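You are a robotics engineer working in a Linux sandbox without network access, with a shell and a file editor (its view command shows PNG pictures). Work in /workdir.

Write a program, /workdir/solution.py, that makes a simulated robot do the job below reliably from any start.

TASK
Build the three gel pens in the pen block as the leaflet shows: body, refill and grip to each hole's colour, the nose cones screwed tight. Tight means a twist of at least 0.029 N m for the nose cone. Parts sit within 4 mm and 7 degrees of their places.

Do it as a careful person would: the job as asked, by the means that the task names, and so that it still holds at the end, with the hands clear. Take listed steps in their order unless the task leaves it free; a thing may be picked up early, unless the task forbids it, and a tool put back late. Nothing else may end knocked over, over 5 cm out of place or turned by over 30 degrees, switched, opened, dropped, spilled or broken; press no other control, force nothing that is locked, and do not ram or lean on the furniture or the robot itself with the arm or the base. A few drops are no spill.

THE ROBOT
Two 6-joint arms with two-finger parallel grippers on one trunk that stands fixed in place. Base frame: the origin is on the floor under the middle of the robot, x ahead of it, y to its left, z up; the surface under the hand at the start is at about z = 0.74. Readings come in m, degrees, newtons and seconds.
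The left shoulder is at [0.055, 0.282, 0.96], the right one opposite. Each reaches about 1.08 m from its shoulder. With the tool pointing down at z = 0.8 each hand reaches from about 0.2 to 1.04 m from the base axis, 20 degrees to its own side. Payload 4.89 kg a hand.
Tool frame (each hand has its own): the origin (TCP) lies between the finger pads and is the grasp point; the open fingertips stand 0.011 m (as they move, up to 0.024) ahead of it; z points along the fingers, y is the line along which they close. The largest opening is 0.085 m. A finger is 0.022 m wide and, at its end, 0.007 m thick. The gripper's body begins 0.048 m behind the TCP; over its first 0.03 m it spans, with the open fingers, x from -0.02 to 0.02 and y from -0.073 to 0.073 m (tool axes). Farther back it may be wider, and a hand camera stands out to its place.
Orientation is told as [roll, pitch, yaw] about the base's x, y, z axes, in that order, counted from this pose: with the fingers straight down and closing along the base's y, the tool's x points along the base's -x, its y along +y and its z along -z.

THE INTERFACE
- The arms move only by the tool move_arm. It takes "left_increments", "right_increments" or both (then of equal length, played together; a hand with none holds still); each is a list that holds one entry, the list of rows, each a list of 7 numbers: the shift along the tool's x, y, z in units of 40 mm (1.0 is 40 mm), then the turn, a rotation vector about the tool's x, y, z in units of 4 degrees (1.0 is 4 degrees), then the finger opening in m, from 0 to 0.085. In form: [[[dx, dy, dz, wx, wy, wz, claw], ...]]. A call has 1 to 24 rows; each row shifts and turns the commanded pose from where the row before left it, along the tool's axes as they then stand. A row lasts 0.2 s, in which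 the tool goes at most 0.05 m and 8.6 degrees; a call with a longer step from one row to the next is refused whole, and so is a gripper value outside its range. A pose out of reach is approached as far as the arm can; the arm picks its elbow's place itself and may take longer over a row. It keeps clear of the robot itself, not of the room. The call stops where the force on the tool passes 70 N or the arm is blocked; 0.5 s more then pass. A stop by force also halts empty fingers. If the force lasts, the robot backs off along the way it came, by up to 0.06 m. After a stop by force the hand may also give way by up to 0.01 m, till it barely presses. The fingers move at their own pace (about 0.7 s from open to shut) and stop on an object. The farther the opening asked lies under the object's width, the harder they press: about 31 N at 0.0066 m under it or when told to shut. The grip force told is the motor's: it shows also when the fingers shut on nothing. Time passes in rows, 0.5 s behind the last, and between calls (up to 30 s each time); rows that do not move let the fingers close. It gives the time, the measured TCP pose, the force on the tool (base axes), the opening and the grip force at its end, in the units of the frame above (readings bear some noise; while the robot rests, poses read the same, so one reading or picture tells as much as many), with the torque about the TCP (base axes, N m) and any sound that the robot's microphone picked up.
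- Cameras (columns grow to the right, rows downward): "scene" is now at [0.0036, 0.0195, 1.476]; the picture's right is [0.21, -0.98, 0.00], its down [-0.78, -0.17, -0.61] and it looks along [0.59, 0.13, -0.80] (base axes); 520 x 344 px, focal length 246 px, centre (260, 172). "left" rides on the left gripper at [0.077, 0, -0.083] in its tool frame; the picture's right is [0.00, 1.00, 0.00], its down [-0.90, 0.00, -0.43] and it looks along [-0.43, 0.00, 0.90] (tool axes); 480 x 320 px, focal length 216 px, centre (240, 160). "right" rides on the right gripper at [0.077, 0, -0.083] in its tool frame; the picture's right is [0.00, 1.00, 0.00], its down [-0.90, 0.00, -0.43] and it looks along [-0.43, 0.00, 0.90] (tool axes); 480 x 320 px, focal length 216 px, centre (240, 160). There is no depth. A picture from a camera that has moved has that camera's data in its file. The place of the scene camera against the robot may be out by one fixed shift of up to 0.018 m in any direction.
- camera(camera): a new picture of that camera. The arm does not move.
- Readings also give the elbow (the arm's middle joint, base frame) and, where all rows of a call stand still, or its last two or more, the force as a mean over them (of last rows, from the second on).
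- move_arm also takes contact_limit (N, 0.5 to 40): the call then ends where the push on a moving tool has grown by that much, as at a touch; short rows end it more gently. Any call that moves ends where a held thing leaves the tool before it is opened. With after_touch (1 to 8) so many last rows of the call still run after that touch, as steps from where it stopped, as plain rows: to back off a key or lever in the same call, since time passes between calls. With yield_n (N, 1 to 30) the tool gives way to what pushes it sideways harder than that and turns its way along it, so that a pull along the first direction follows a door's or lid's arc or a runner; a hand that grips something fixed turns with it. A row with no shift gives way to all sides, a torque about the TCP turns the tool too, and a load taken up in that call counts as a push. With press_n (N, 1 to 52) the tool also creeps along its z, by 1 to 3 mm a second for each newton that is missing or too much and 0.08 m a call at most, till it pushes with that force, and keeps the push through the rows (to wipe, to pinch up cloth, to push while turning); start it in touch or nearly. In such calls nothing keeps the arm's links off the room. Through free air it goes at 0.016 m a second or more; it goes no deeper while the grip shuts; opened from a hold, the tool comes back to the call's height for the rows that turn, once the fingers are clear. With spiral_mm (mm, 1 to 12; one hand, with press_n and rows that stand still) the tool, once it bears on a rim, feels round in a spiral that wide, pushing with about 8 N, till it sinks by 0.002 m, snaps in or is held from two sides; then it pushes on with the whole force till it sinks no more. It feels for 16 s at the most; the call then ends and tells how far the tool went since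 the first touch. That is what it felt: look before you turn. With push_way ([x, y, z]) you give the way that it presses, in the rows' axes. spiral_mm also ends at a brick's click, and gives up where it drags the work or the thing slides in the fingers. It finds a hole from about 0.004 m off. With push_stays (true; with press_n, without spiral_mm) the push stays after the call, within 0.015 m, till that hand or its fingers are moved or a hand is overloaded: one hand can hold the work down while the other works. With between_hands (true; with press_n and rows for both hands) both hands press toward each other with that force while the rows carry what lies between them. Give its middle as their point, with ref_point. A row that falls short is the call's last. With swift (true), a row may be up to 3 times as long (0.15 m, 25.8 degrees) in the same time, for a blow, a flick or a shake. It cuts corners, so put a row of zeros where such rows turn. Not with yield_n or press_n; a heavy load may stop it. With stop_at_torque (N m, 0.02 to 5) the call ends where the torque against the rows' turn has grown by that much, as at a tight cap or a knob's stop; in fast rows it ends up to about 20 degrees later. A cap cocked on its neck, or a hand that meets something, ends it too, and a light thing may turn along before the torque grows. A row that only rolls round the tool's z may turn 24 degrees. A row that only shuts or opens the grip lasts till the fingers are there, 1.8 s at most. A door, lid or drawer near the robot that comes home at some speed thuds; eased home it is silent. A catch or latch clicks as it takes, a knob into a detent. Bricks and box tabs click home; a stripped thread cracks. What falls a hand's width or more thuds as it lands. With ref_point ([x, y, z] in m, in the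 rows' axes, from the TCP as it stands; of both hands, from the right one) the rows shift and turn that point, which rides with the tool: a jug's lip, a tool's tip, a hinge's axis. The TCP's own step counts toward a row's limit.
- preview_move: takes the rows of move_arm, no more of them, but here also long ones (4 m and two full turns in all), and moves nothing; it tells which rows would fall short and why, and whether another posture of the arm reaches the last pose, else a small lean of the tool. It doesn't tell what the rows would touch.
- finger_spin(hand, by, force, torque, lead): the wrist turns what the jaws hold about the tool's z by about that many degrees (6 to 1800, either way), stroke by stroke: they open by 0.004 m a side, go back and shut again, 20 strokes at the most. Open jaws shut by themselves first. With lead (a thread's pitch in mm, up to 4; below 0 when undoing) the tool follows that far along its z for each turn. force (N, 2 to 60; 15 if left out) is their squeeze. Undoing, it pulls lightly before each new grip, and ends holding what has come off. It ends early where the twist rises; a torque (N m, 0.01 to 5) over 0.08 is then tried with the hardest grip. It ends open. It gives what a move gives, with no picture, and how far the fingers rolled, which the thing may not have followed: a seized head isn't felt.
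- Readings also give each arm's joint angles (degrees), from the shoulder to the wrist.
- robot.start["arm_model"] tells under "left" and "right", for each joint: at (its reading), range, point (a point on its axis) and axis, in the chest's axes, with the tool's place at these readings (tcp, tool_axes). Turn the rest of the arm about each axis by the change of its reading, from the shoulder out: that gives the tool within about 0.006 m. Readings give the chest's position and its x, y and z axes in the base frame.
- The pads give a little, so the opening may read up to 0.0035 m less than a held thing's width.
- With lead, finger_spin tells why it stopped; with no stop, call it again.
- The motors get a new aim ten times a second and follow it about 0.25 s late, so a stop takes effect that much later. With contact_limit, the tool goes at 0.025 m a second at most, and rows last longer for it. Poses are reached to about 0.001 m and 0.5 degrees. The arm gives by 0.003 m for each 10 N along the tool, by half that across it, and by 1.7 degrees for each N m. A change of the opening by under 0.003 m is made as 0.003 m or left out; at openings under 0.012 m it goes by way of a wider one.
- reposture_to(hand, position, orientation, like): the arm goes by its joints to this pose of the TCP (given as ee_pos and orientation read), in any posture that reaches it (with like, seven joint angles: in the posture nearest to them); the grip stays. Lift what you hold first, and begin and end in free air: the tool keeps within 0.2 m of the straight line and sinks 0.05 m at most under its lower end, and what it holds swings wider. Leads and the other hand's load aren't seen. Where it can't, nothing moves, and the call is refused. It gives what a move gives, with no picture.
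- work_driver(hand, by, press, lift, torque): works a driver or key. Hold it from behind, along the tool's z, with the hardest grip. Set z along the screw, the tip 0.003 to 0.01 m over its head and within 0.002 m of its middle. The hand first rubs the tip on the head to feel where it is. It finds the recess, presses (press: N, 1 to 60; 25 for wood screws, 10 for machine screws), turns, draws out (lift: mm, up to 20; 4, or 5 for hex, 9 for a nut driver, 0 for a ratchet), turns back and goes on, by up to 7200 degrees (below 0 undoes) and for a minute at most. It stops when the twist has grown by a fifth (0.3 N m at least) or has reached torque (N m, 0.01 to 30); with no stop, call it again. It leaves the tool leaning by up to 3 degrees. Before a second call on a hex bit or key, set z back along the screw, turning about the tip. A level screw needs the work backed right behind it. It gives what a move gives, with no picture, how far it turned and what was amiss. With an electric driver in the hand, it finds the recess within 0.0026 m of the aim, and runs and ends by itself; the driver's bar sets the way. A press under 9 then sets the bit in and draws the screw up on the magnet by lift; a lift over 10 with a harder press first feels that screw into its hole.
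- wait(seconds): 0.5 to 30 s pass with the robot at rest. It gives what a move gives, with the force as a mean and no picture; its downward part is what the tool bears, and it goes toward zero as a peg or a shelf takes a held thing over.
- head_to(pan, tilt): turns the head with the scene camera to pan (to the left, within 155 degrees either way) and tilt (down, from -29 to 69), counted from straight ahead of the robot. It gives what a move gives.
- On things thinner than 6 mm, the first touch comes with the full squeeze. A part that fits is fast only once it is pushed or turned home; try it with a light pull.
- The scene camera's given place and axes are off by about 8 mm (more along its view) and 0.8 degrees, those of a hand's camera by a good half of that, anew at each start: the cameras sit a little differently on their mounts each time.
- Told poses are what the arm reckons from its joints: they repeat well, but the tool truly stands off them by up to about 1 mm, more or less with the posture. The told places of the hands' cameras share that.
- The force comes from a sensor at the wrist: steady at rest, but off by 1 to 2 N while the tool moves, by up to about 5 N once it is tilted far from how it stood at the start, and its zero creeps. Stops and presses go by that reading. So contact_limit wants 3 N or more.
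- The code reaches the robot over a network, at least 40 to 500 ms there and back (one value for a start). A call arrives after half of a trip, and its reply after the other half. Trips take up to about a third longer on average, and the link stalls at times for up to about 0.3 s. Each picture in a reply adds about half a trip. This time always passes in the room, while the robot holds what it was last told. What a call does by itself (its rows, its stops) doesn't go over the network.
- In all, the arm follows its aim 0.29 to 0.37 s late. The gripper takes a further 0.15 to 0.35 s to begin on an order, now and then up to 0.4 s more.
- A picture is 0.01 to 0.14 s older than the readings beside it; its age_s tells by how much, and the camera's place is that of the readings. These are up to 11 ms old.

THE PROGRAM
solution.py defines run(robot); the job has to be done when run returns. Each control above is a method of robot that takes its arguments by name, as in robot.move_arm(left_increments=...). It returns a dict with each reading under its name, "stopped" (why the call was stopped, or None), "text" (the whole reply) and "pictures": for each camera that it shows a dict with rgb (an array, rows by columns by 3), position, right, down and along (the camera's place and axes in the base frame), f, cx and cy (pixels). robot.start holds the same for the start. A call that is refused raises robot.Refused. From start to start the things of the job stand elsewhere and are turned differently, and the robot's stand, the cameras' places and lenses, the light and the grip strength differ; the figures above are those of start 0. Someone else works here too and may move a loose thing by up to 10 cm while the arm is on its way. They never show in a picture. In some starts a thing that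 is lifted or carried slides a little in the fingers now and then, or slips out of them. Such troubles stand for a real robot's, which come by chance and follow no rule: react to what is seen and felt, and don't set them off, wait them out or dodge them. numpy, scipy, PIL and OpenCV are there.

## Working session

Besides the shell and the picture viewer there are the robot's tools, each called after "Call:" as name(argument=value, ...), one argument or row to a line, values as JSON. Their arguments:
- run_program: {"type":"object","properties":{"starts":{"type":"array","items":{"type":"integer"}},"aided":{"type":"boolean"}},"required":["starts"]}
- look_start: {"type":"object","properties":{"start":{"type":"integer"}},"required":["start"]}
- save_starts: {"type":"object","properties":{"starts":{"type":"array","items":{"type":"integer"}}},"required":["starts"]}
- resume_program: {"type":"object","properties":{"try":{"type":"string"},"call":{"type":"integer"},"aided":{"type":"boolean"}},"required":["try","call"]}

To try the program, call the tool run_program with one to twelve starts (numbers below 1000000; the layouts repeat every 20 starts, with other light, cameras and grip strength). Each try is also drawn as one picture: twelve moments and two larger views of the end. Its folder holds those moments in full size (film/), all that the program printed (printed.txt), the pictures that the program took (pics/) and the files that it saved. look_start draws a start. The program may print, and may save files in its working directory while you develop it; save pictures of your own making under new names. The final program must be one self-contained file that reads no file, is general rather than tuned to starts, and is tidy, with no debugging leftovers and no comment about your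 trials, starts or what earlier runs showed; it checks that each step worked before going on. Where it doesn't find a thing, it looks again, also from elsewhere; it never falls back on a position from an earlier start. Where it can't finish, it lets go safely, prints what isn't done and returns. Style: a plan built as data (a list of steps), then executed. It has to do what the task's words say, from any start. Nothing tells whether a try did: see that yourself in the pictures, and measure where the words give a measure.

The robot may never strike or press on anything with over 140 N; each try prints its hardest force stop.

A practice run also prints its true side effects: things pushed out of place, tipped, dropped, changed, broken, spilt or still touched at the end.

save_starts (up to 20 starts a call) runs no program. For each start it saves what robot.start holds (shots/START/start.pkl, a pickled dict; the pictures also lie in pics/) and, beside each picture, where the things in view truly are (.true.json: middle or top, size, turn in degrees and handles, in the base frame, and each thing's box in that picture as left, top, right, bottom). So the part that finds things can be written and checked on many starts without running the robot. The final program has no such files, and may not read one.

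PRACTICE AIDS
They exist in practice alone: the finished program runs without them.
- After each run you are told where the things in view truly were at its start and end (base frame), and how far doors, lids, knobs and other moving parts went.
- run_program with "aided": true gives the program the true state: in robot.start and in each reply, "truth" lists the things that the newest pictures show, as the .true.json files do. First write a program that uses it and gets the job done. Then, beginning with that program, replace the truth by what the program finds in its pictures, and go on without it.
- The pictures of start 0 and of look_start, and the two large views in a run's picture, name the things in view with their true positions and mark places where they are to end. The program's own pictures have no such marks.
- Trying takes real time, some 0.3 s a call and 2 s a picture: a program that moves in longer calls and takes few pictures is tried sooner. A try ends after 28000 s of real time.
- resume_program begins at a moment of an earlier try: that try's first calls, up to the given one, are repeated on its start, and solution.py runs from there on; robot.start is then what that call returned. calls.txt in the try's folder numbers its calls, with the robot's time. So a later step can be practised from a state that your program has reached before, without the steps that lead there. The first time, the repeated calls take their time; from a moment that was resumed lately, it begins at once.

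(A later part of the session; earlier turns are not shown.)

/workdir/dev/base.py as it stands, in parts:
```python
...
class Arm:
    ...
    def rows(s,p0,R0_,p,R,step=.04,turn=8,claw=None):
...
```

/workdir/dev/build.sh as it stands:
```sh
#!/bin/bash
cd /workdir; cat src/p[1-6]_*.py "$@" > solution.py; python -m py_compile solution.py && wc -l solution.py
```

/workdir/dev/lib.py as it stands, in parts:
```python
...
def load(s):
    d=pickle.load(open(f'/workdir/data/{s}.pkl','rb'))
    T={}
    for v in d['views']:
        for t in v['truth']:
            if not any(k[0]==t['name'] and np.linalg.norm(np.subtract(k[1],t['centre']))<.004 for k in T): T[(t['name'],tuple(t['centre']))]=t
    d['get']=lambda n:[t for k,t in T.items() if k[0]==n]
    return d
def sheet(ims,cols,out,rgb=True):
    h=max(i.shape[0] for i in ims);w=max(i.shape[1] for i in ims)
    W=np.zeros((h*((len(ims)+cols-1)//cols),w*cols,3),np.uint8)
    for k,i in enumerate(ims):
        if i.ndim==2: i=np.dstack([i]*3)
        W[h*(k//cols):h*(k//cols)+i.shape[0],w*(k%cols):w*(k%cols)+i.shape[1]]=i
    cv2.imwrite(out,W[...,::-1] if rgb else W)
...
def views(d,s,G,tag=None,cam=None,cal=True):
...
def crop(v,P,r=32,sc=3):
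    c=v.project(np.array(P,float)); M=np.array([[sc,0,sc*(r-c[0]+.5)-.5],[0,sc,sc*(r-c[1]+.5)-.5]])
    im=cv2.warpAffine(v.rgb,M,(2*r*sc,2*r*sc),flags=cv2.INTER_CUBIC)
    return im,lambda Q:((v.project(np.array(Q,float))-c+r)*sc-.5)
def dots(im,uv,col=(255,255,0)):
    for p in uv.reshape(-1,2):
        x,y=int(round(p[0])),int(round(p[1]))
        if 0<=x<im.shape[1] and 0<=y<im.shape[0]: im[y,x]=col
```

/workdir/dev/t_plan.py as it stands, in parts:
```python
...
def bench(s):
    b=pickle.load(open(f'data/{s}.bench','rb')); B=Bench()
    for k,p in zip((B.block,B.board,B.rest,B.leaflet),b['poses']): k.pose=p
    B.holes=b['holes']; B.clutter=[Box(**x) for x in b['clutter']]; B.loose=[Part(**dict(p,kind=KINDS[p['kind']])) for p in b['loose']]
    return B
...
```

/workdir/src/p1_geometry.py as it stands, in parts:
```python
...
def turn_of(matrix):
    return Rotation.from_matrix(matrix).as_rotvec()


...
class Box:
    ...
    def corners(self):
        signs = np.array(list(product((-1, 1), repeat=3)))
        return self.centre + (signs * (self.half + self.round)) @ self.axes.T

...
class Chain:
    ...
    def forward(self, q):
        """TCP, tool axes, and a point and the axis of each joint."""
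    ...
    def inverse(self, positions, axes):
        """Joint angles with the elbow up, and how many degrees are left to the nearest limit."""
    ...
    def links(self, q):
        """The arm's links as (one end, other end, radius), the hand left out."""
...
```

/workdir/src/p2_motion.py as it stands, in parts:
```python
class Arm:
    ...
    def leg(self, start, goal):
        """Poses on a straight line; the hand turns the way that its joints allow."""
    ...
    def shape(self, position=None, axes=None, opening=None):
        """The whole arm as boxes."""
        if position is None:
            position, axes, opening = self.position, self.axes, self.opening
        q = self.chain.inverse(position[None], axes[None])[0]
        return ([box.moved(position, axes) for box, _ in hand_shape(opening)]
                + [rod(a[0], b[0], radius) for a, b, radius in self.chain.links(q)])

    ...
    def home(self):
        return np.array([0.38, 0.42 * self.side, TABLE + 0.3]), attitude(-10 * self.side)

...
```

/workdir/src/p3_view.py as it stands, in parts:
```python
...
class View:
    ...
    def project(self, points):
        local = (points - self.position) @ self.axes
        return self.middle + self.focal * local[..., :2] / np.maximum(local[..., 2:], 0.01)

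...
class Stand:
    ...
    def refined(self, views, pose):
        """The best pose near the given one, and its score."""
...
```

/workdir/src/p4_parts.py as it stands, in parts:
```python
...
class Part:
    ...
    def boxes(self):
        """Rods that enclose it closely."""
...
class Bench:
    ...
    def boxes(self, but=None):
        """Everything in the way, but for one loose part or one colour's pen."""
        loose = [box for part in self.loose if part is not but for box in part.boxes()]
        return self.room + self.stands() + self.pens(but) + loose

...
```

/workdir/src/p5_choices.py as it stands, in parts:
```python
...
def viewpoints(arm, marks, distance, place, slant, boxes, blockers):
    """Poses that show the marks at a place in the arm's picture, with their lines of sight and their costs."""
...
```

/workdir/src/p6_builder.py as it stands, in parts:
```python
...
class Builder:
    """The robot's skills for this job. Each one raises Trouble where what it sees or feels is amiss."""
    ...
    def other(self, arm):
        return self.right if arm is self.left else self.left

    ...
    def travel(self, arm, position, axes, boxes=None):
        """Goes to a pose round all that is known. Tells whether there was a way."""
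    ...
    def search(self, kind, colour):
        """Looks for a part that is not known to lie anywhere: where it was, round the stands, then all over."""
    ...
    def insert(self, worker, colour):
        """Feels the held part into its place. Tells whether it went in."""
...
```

View /workdir/view/a.png

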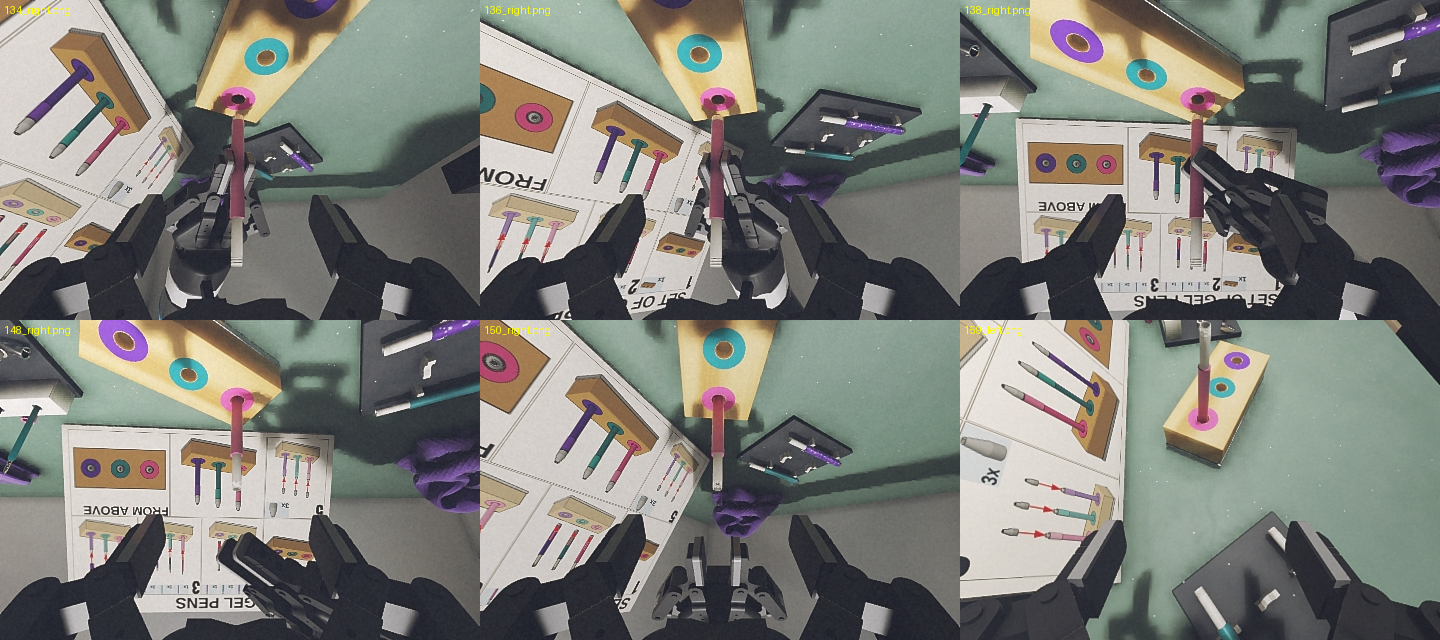

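```bash
cd /workdir; sed -n '87,90p;100,104p;114,116p;159,161p;171,174p' runs/020_start1/log.txt | cut -c1-260
cat > dev/e15.py <<'E'

import pickle
def run(robot):
    b = Builder(robot); rng = np.random.default_rng(1); out = []
    for arm in (b.left, b.right):
        b.travel(arm, *arm.home(), b.bench.room + b.other(arm).shape())
    for arm in (b.left, b.right):
        n = 0
        while n < 220:
            tgt = np.array([rng.uniform(.36, .68), rng.uniform(-.15, .5) if arm is b.left else rng.uniform(-.35, .3), rng.uniform(.75, .85)])
            P, A, S, C = viewpoints(arm, tgt[None], rng.uniform(.2, .3), (0, -.15), (0, 72), b.bench.room + b.other(arm).shape(), b.bench.room)
            for i in rng.permutation(len(P))[:10]:
                pts, ax = arm.leg((arm.aim, arm.aim_axes), (P[i], A[i]))
                q, spare = arm.chain.inverse(pts, ax)
                if spare.min() < 0 or np.abs(np.diff(q, axis=0)).max() > np.radians(20): continue
                idx = np.unique(np.linspace(0, len(pts) - 1, 24).round().astype(int)); p0, r0 = arm.aim, arm.aim_axes; rows = []
                for p, r in zip(pts[idx], ax[idx]):
                    rows.append([*map(float, r0.T @ (p - p0) / .04), *map(float, np.degrees(turn_of(r0.T @ r)) / 4), .085]); p0, r0 = p, r
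                try: t = robot.preview_move(**{arm.name + '_increments': [rows]})['text']
                except robot.Refused as e: t = 'REF ' + str(e)
                out.append((arm.name, pts[idx], ax[idx], q[idx], spare[idx], t)); n += 1
    pickle.dump(out, open('prev.pkl', 'wb'))
E
dev/build.sh dev/e15.py
```

```text
[804 p233 2821s]   team ('left', np.float64(2.9))
[804 p233 2821s]  pick left merit 2.90 open 20 lean 60 down 30 roll -0 load [13.2  0.   9.9]
[809 p233 2840s]    move_arm left z=0.7878 op=0.02 F=[1.5, -0.3, -2.2] Mz=0.13 stop=stopped in row 6 (left hand): the force on the too []
[810 p233 2842s] !!! the fingers met something on the way to the body
[839 p239 2941s]   held moved [ 0.2 -0.3 -0.2] turned 1.0 sc 0.65 err [-0.6 -0.2 -2.2] truth tilt 0 | assumed err [-0.3  0.1 -2.2] truth tilt 0
[840 p239 2944s]   insert left seat [544.3 143.2 752. ] deepest 752.0
[842 p239 2970s]    move_arm left z=0.8195 op=0.0117 F=[5.7, 6.8, 3.8] Mz=-0.02 stop=None ['the left tool went since the first touch: [-0.0004, -0.0029, -0.0003]']
[843 p239 2972s]   inserted True bottom [544.1 140.4 750.1] op 0.0117
[849 p241 2988s] !!! the teal body is not seen in its hole
[961 p271 3385s]  survey [420.  50.]: teg 1.58, pug 1.34, pub 1.14, ter 1.02, pir 1.24, pur 1.14, pig 1.58, n 0.49, n 0.54, n 0.50
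[975 p276 3435s]  survey [ 420. -170.]: pub 1.14, ter 1.02, pir 1.24, pur 1.14, pig 1.58, n 0.54, n 0.50, teg 1.53, pug 1.28, n 0.48
[984 p279 3481s] !!! the left arm was stopped on its way: out of reach
[1391 p396 4970s]   picked op 0.0112 sq 24.8
[1397 p396 5002s] !!! the right arm was stopped on its way: out of reach
put in the purple body: the right arm was stopped on its way: out of reach
[1444 p402 5180s]   insert right seat [513.1  96.3 752. ] deepest 752.0
[1446 p402 5207s]    move_arm right z=0.8032 op=0.0112 F=[3.9, 2.7, -1.2] Mz=0.17 stop=None ['the right tool went since the first touch: [-0.0008, 0.0018, -0.0007]']
[1447 p402 5208s]   inserted True bottom [512.6  97.3 751.2] op 0.0112
[1453 p404 5224s] !!! the purple body is not seen in its hole
1779 solution.py
```

Call:
run_program(
  starts=[1],
)

```text
start 1: the program ran to its end; ended at 246 s after 442 calls; force stops 0; side effects: none; picture: runs/021_start1/film.png
truly, at the start (base frame, m): pen block middle [0.545, 0.144, 0.761], turned -125.0 degrees; gel pen body middle [0.541, 0.402, 0.766], turned -153.0 degrees; gel refill middle [0.596, -0.126, 0.808], turned 94.0 degrees; pen grip middle [0.629, -0.085, 0.754], turned 114.0 degrees; gel pen body middle [0.582, 0.422, 0.766], turned -153.0 degrees; gel refill middle [0.591, -0.036, 0.808], turned 94.0 degrees; pen grip middle [0.529, -0.138, 0.764], turned 141.0 degrees; gel pen body middle [0.501, 0.382, 0.766], turned -153.0 degrees; gel refill middle [0.593, -0.081, 0.808], turned 94.0 degrees; pen grip middle [0.564, -0.089, 0.764], turned 124.0 degrees; nose cone middle [0.562, -0.132, 0.755], turned -15.0 degrees; nose cone middle [0.537, -0.024, 0.755], turned -25.0 degrees; nose cone middle [0.497, -0.017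, 0.755], turned -105.0 degrees; gel pen leaflet middle [0.771, 0.131, 0.873], turned -93.0 degrees; pen rest middle [0.541, 0.402, 0.752], turned -63.0 degrees; pen parts board middle [0.543, -0.084, 0.76], turned -86.0 degrees
truly, at the end (base frame, m): pen block middle [0.545, 0.144, 0.761], turned -125.0 degrees; gel pen body middle [0.541, 0.402, 0.766], turned -153.0 degrees; gel refill middle [0.596, -0.126, 0.808], turned 94.0 degrees; pen grip middle [0.629, -0.085, 0.754], turned 114.0 degrees; gel pen body middle [0.582, 0.422, 0.766], turned -153.0 degrees; gel refill middle [0.591, -0.036, 0.808], turned 94.0 degrees; pen grip middle [0.529, -0.138, 0.764], turned 141.0 degrees; gel pen body middle [0.501, 0.382, 0.766], turned -153.0 degrees; gel refill middle [0.593, -0.081, 0.808], turned 94.0 degrees; pen grip middle [0.564, -0.089, 0.764], turned 124.0 degrees; nose cone middle [0.562, -0.132, 0.755], turned -15.0 degrees; nose cone middle [0.537, -0.024, 0.755], turned -25.0 degrees; nose cone middle [0.497, -0.017, 0.755], turned -105.0 degrees; pen rest middle [0.541, 0.402, 0.752], turned -63.0 degrees
```

```bash
cd /workdir; python - <<'E'
import pickle,re,collections,numpy as np
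np.set_printoptions(precision=2,suppress=True,linewidth=200)
o=pickle.load(open('runs/021_start1/prev.pkl','rb'))
c=collections.Counter(re.sub(r'[-\d.]+','#',x[-1])[:260] for x in o)
for k,v in c.most_common(8): print(v,repr(k))
n=0
for nm,p,a,q,sp,t in o:
    if 'short' in t and 'No row' not in t and n<14 and 'all rows' not in t.lower():
        n+=1; print(nm,p[-1],np.degrees(q[-1]).round(),sp.min().round(),t[:230].replace('\n',' '))
E
```

```text
434 'every row is in reach'
2 "left hand would fall short: row #, #, #, # (row #: the arm would meet the robot's body; short by # m and # degrees; no clear posture reaches the last pose from here; it does with the tool turned by [#, #, #] degrees about the base axes)"
1 "left hand would fall short: row #, #, # (row #: the arm would meet the robot's body; short by # m and # degrees; no clear posture reaches the last pose from here; it does with the tool turned by [#, #, #] degrees about the base axes)"
1 "left hand would fall short: row #, #, #, #, #, #, # (row #: the arm would meet the robot's body; short by # m and # degrees; another posture of the arm reaches the last pose)"
1 "right hand would fall short: row #, #, # (row #: the arm would meet the robot's body; short by # m and # degrees; no clear posture reaches the last pose from here; it does with the tool turned by [#, #, #] degrees about the base axes)"
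1 "right hand would fall short: row # (row #: the arm would meet the robot's body; short by # m and # degrees; no clear posture reaches the last pose from here; it does with the tool turned by [#, #, #] degrees about the base axes)"
left [0.33 0.47 0.9 ] [ -83.  -42.  155.   88.   57. -130.] 9.0 left hand would fall short: row 22, 23, 24 (row 22: the arm would meet the robot's body; short by 0.005 m and 2.0 degrees; no clear posture reaches the last pose from here; it does with the tool turned by [-9.0, 7.0, -10.0] degree
left [0.34 0.04 0.84] [  7.  44. 154. 229.  30. 125.] 1.0 left hand would fall short: row 15, 16, 17, 18, 19, 20, 21 (row 15: the arm would meet the robot's body; short by 0.012 m and 4.0 degrees; another posture of the arm reaches the last pose)
left [0.33 0.54 0.92] [-104.  -45.  154.   76.   50.   44.] 10.0 left hand would fall short: row 21, 22, 23, 24 (row 21: the arm would meet the robot's body; short by 0.006 m and 6.0 degrees; no clear posture reaches the last pose from here; it does with the tool turned by [-9.0, 3.0, -11.0] de
left [ 0.46 -0.    0.86] [  54.   42.  116.  189.  151. -124.] 9.0 left hand would fall short: row 21, 22, 23, 24 (row 21: the arm would meet the robot's body; short by 0.005 m and 1.0 degrees; no clear posture reaches the last pose from here; it does with the tool turned by [-6.0, -2.0, -14.0] d
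right [ 0.38 -0.02  0.81] [  61.   45.  123.  187.  153. -111.] 7.0 right hand would fall short: row 22, 23, 24 (row 22: the arm would meet the robot's body; short by 0.019 m and 6.0 degrees; no clear posture reaches the last pose from here; it does with the tool turned by [-6.0, 2.0, -14.0] degre
right [0.26 0.17 0.83] [  75.   49.  115.  215.  138. -148.] 21.0 right hand would fall short: row 24 (row 24: the arm would meet the robot's body; short by 0.012 m and 3.0 degrees; no clear posture reaches the last pose from here; it does with the tool turned by [6.0, 2.0, 14.0] degrees about t
```

```bash
cd /workdir; cat > dev/t_self.py <<'E'
import pickle,re,numpy as np,sys
sys.path.insert(0,'dev'); from lib import *
np.set_printoptions(precision=3,suppress=True,linewidth=200)
G=src(1); o=pickle.load(open('runs/021_start1/prev.pkl','rb')); st=load(21)['start']
ch={n:G['Chain'](st['arm_model'][n],np.array(st['chest position']),np.array(st['chest axes'])) for n in('left','right')}
print(np.degrees(ch['left'].limits).round().tolist(), ch['left'].base, st['chest position'])
R=[]
for nm,p,a,q,sp,t in o:
    m=re.search(r'short: row (\d+)',t); k=int(m.group(1))-1 if m else None
    J=ch[nm].forward(q)[2]
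    if m: print(nm,'q',np.degrees(q[k]).round(),'elbow',J[k,2],'j3',J[k,3],'j4',J[k,4],'wrist',J[k,5],'tcp',p[k])
    else: R+= [(nm,J[i],q[i],p[i]) for i in range(len(q))]
J=np.array([r[1] for r in R]); Q=np.degrees([r[2] for r in R])
print('max elbow ok',np.sort(Q[:,2])[-20:].round())
for j in (2,3,4):
    d=np.hypot(J[:,j,0],np.maximum(np.abs(J[:,j,1])-.1,0)); i=np.argsort(d)[:5]; print(j,J[i,j].tolist().__repr__()[:0],J[i,j])
E
python dev/t_self.py
```

```text
[[-170.0, 170.0], [-95.0, 112.0], [2.0, 164.0], [-66.0, 273.0], [-170.0, 170.0], [-175.0, 175.0]] [0.06 0.42 0.96] [0.0001, -0.0001, 0.96]
left q [ -79.  -40.  153.   90.   59. -124.] elbow [0.015 0.15  1.285] j3 [0.084 0.504 1.132] j4 [0.208 0.48  1.132] wrist [0.271 0.528 1.015] tcp [0.335 0.468 0.903]
left q [-10. -22. 160. 154.  49.  62.] elbow [-0.095  0.386  1.354] j3 [0.162 0.43  1.061] j4 [0.184 0.305 1.061] wrist [0.31  0.262 1.016] tcp [0.355 0.176 0.912]
left q [-95. -41. 151.  81.  53.  40.] elbow [0.094 0.144 1.282] j3 [0.059 0.51  1.145] j4 [0.185 0.522 1.145] wrist [0.241 0.575 1.026] tcp [0.332 0.528 0.928]
left q [  52.   34.  121.  177.  148. -110.] elbow [0.202 0.228 1.312] j3 [0.306 0.096 0.958] j4 [0.206 0.018 0.958] wrist [ 0.342 -0.019  0.947] tcp [0.454 0.032 0.877]
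right q [  59.   40.  126.  180.  151. -103.] elbow [ 0.194 -0.183  1.287] j3 [ 0.245 -0.098  0.907] j4 [ 0.136 -0.033  0.907] wrist [0.267 0.016 0.885] tcp [ 0.382 -0.034  0.819]
right q [  75.   49.  115.  215.  138. -148.] elbow [ 0.134 -0.106  1.236] j3 [ 0.161 -0.003  0.859] j4 [0.038 0.029 0.859] wrist [0.139 0.121 0.894] tcp [0.26  0.165 0.834]
max elbow ok [155. 155. 155. 155. 155. 156. 156. 156. 156. 156. 156. 156. 156. 157. 157. 157. 157. 157. 157. 157.]
2  [[-0.008  0.208  1.322]
 [-0.004  0.208  1.323]
 [-0.014  0.208  1.321]
 [-0.02   0.209  1.32 ]
 [-0.027  0.211  1.32 ]]
3  [[ 0.182  0.109  0.874]
 [ 0.183  0.118  0.887]
 [ 0.185  0.127  0.904]
 [ 0.188  0.138  0.922]
 [ 0.141 -0.237  0.904]]
4  [[ 0.065  0.061  0.874]
 [ 0.067  0.067  0.887]
 [ 0.07   0.075  0.904]
 [ 0.074  0.083  0.922]
 [ 0.077 -0.011  1.033]]
```

View /workdir/runs/020_start1/film.png

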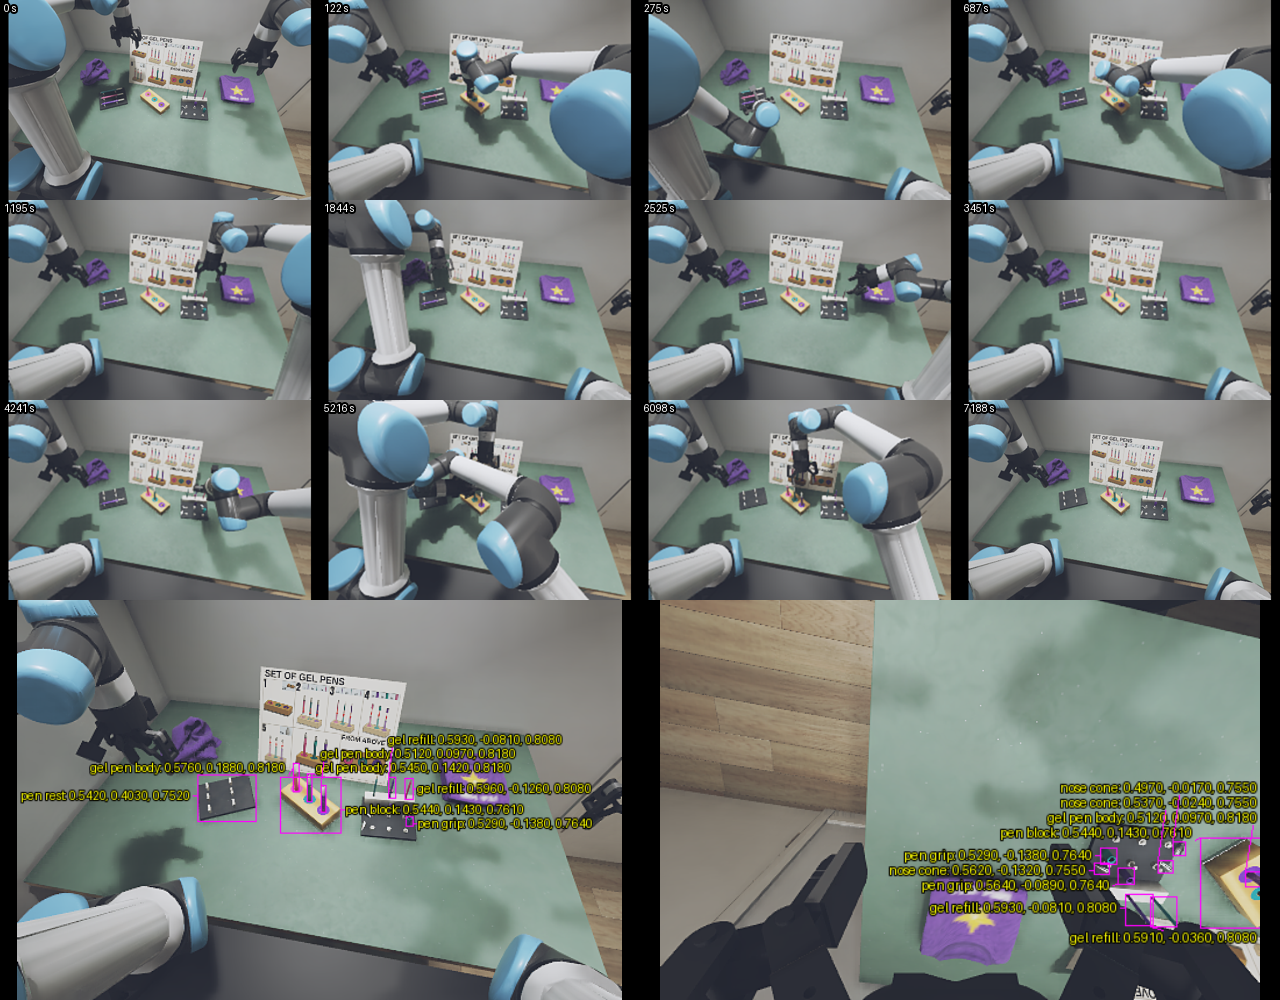

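```bash
cd /workdir; cat >> dev/t_self.py <<'E'
def segd(P,a,b):
    t=np.clip(((P-a[:,None])*(b-a)[:,None]).sum(-1)/((b-a)**2).sum(1)[:,None],0,1)
    return np.linalg.norm(P-a[:,None]-t[...,None]*(b-a)[:,None],axis=-1)
hb=G['hand_balls'](.085)
ok=[];
for nm,p,a,q,sp,t in o:
    m=re.search(r'short: row (\d+)',t); k=int(m.group(1))-1 if m else None
    L=ch[nm].links(q); P=p[:,None]+hb[:,:3]@a.transpose(0,2,1)
    d=(segd(P,*L[2][:2])-hb[:,3]).min(1)-.05; d2=(segd(P,*L[0][:2])-hb[:,3]).min(1)-.068
    cam=segd((p+a@G['CAMERA_AT'])[:,None],*L[2][:2])[:,0]
    if m: print(nm,d[k].round(3),d2[k].round(3),cam[k].round(3),np.degrees(q[k]).round())
    else: ok+=list(zip(d,d2,cam,np.degrees(q[:,2]),np.degrees(q[:,4])))
ok=np.array(ok); print(np.percentile(ok,[0,.1,1,5,95,99,100],axis=0))
E
python dev/t_self.py | tail -14
```

```text
 [ 0.077 -0.011  1.033]]
left 0.118 0.007 0.271 [ -79.  -40.  153.   90.   59. -124.]
left 0.125 0.117 0.299 [-10. -22. 160. 154.  49.  62.]
left 0.123 0.007 0.283 [-95. -41. 151.  81.  53.  40.]
left 0.016 0.326 0.137 [  52.   34.  121.  177.  148. -110.]
right 0.011 0.307 0.128 [  59.   40.  126.  180.  151. -103.]
right 0.032 0.29 0.18 [  75.   49.  115.  215.  138. -148.]
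[[ -0.023   0.082   0.071  22.482  27.341]
 [ -0.016   0.11    0.078  34.678  31.685]
 [  0.018   0.148   0.111  54.784  46.965]
 [  0.053   0.17    0.152  77.664  62.558]
 [  0.115   0.393   0.289 136.813 114.255]
 [  0.127   0.405   0.311 147.844 129.758]
 [  0.137   0.412   0.331 157.28  150.978]]
```

```bash
cd /workdir; cat > dev/v5.py <<'E'
import sys; sys.path.insert(0,'dev'); from lib import *
G=src(1,3); d=load(21); V=views(d,21,G); t=d['get']('pen rest')[0]; print(t)
R=G['Rest'](); c=np.array(t['centre'])
V=[v for v in V if np.linalg.norm(v.project(c)-[240,130])<110 and np.linalg.norm(v.position-c)<.27]
print(len(V),[v.tag for v in V])
best=max((R.refined(V,np.array([c[0],c[1],np.radians(t['yaw']+k)])) for k in (0,90,180,270)),key=lambda f:f[1]); R.pose=best[0]; print(best, np.degrees(best[0][2]))
ims=[]
for v in V[:6]:
    im,f=crop(v,c,70,3)
    for b in R.boxes():
        C=b.corners()
        for i in range(8):
            for j in range(i):
                if bin(i^j).count('1')==1: dots(im,f(np.linspace(C[i],C[j],14)))
    ims.append(im)
sheet(ims,3,'view/a.png')
E
python dev/v5.py
```

```text
{'name': 'pen rest', 'centre': [0.541, 0.402, 0.752], 'size': [0.16, 0.135, 0.024], 'yaw': -63.0, 'tilt': 0, 'foot_top_z': [0.74, 0.764]}
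3 ['rest', 'rest', 'rest']
(array([ 0.5406322 ,  0.40345105, -1.10237807]), 2.667830200087134) -63.161611104878304
```

View /workdir/view/a.png

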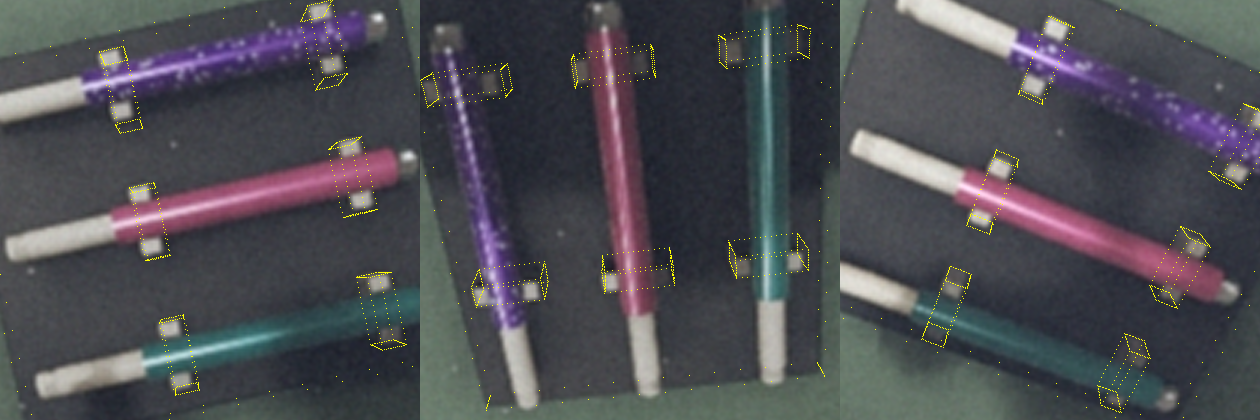

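```bash
cd /workdir; ls runs | head -20 | tr '\n' ' '; echo; cut -c1-230 runs/016_start0/printed.txt | head -70; sed -n 1,200p dev/e14.py | cut -c1-200 | head -70
```

```text
002_start0 003_start0 004_start0 005_start0 006_start0 007_start0 008_start17 008_start2 008_start3 008_start4 008_start7 008_start8 009_start0 010_start0 011_start0 012_start0 013_start0 014_start0 015_start0 016_start0 
 [(0.889, 128.0), (0.818, -22.0)] 18.2 0.0126 0.06 -0.03
0 [(0.889, 121.0), (0.818, -22.0)] 10.1 0.0126 0.08 -0.09
1 [(0.889, 115.0), (0.818, -22.0)] 2.4 0.0126 0.05 -0.05
2 [(0.889, 111.0), (0.818, -22.0)] -5.8 0.0126 0.1 -0.12
3 [(0.889, 110.0), (0.818, -22.0)] -13.7 0.0129 0.07 -0.08
4 [(0.889, 110.0), (0.818, -22.0)] -21.8 0.0129 0.03 -0.06
5 [(0.889, 110.0), (0.818, -22.0)] -30.0 0.0126 0.04 -0.09
6 [(0.889, 109.0), (0.818, -22.0)] -37.6 0.0126 0.1 -0.17
7 [(0.889, 108.0), (0.818, -22.0)] -45.7 0.0126 0.09 -0.08
8 [(0.889, 107.0), (0.818, -22.0)] -53.8 0.0129 0.04 -0.07
9 [(0.889, 107.0), (0.818, -22.0)] -61.8 0.0129 0.05 -0.1
10 [(0.889, 107.0), (0.818, -22.0)] -69.9 0.0126 0.0 0.0
11 [(0.889, 106.0), (0.818, -22.0)] -77.7 0.0126 0.12 -0.18
12 [(0.889, 105.0), (0.818, -23.0)] -85.7 0.0129 0.09 -0.18
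13 [(0.889, 104.0), (0.818, -23.0)] -93.7 0.0129 0.02 -0.09
14 [(0.889, 104.0), (0.818, -23.0)] -101.9 0.0129 0.06 -0.15
15 [(0.889, 104.0), (0.818, -23.0)] -109.8 0.0126 0.07 -0.13
16 [(0.889, 103.0), (0.818, -23.0)] -117.8 0.0126 0.08 -0.13
17 [(0.889, 102.0), (0.818, -23.0)] -125.8 0.0129 0.1 -0.12
18 [(0.889, 102.0), (0.818, -23.0)] -133.9 0.0129 0.05 -0.13
   TEXT right hand out of reach, approached as far as the arm can: row 1 (row 1: joint 6 at its end (1 is at the shoulder); short by 0.001 m and 3.0 degrees)
19 [(0.889, 102.0), (0.818, -23.0)] -134.3 0.0129 0.08 -0.14
   TEXT right hand out of reach, approached as far as the arm can: row 1 (row 1: joint 6 at its end (1 is at the shoulder); short by 0.001 m and 4.0 degrees)
20 [(0.889, 102.0), (0.818, -23.0)] -134.6 0.0129 0.1 -0.14
   TEXT right hand out of reach, approached as far as the arm can: row 1 (row 1: joint 6 at its end (1 is at the shoulder); short by 0.001 m and 4.0 degrees)
21 [(0.889, 102.0), (0.818, -23.0)] -134.5 0.0129 0.06 -0.1
t: 467.1
left_ee_pos: [0.4627, 0.1158, 0.8285]
left_orientation: [0.6, -61.9, -40.8]
left_ft_force: [5.3, -5.2, 3.9]
left_mean force: [5.13, -5.39, 4.15]
left_moment: [0.47, 0.47, -0.11]
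left_opening: 0.0115
left_grasp_force: 30.7
left_joint angles: [7.5, 50.5, 0.0, 147.7, 255.8, 61.5, -17.1]
left_elbow: [0.3841, 0.371, 1.2308]
right_ee_pos: [0.4685, 0.1101, 0.9061]
right_orientation: [-0.4, 0.0, -134.5]
right_ft_force: [-2.2, 3.1, -0.3]
right_mean force: [-2.45, 3.05, -0.16]
right_moment: [0.01, 0.02, 0.04]
right_opening: 0.0129
right_grasp_force: 31.0
right_joint angles: [40.7, 29.4, 0.0, 88.3, 117.6, 89.6, 175.2]
right_elbow: [0.214, -0.2789, 1.33]
chest position: [0.0001, 0.0, 0.9601]
chest axes: [[1.0, 0.0, 0.0], [0.0, 1.0, 0.0], [0.0, 0.0, 1.0]]
head pan, tilt: [12.3, 52.7]
import builtins
def run(robot):
    global print
    say=builtins.print
    print=lambda *a,**k:None
    L=Arm(robot,'left'); Rr=Arm(robot,'right')
    def T(tag=''):
        o=robot.camera(camera='right'); r={}
        for n in ('nose cone','gel pen body'):
            c=tr(o,n)
            if c: r[n]=min(c,key=lambda t:np.linalg.norm(np.array(t['centre'])-[.468,.111,.86]))
        say(tag,[(t['centre'][2],t['yaw']) for t in r.values()],Rr.o['right_orientation'][2],Rr.w,Rr.o['right_moment'][2],Rr.o['left_moment'][2])
    def ex(o):
        import re
        for l in o['text'].split('\n'):
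            if not re.match(r'(t:|left_|right_|chest|head pan|left joints|right joints)',l): say('   TEXT',l[:300])
    T()
    for i in range(22):
        o=Rr.play([[0,0,0,0,0,1,0]]*2+[[0]*7]*3); ex(o); T(i)
    o=robot.wait(seconds=2); say(o['text'])
```

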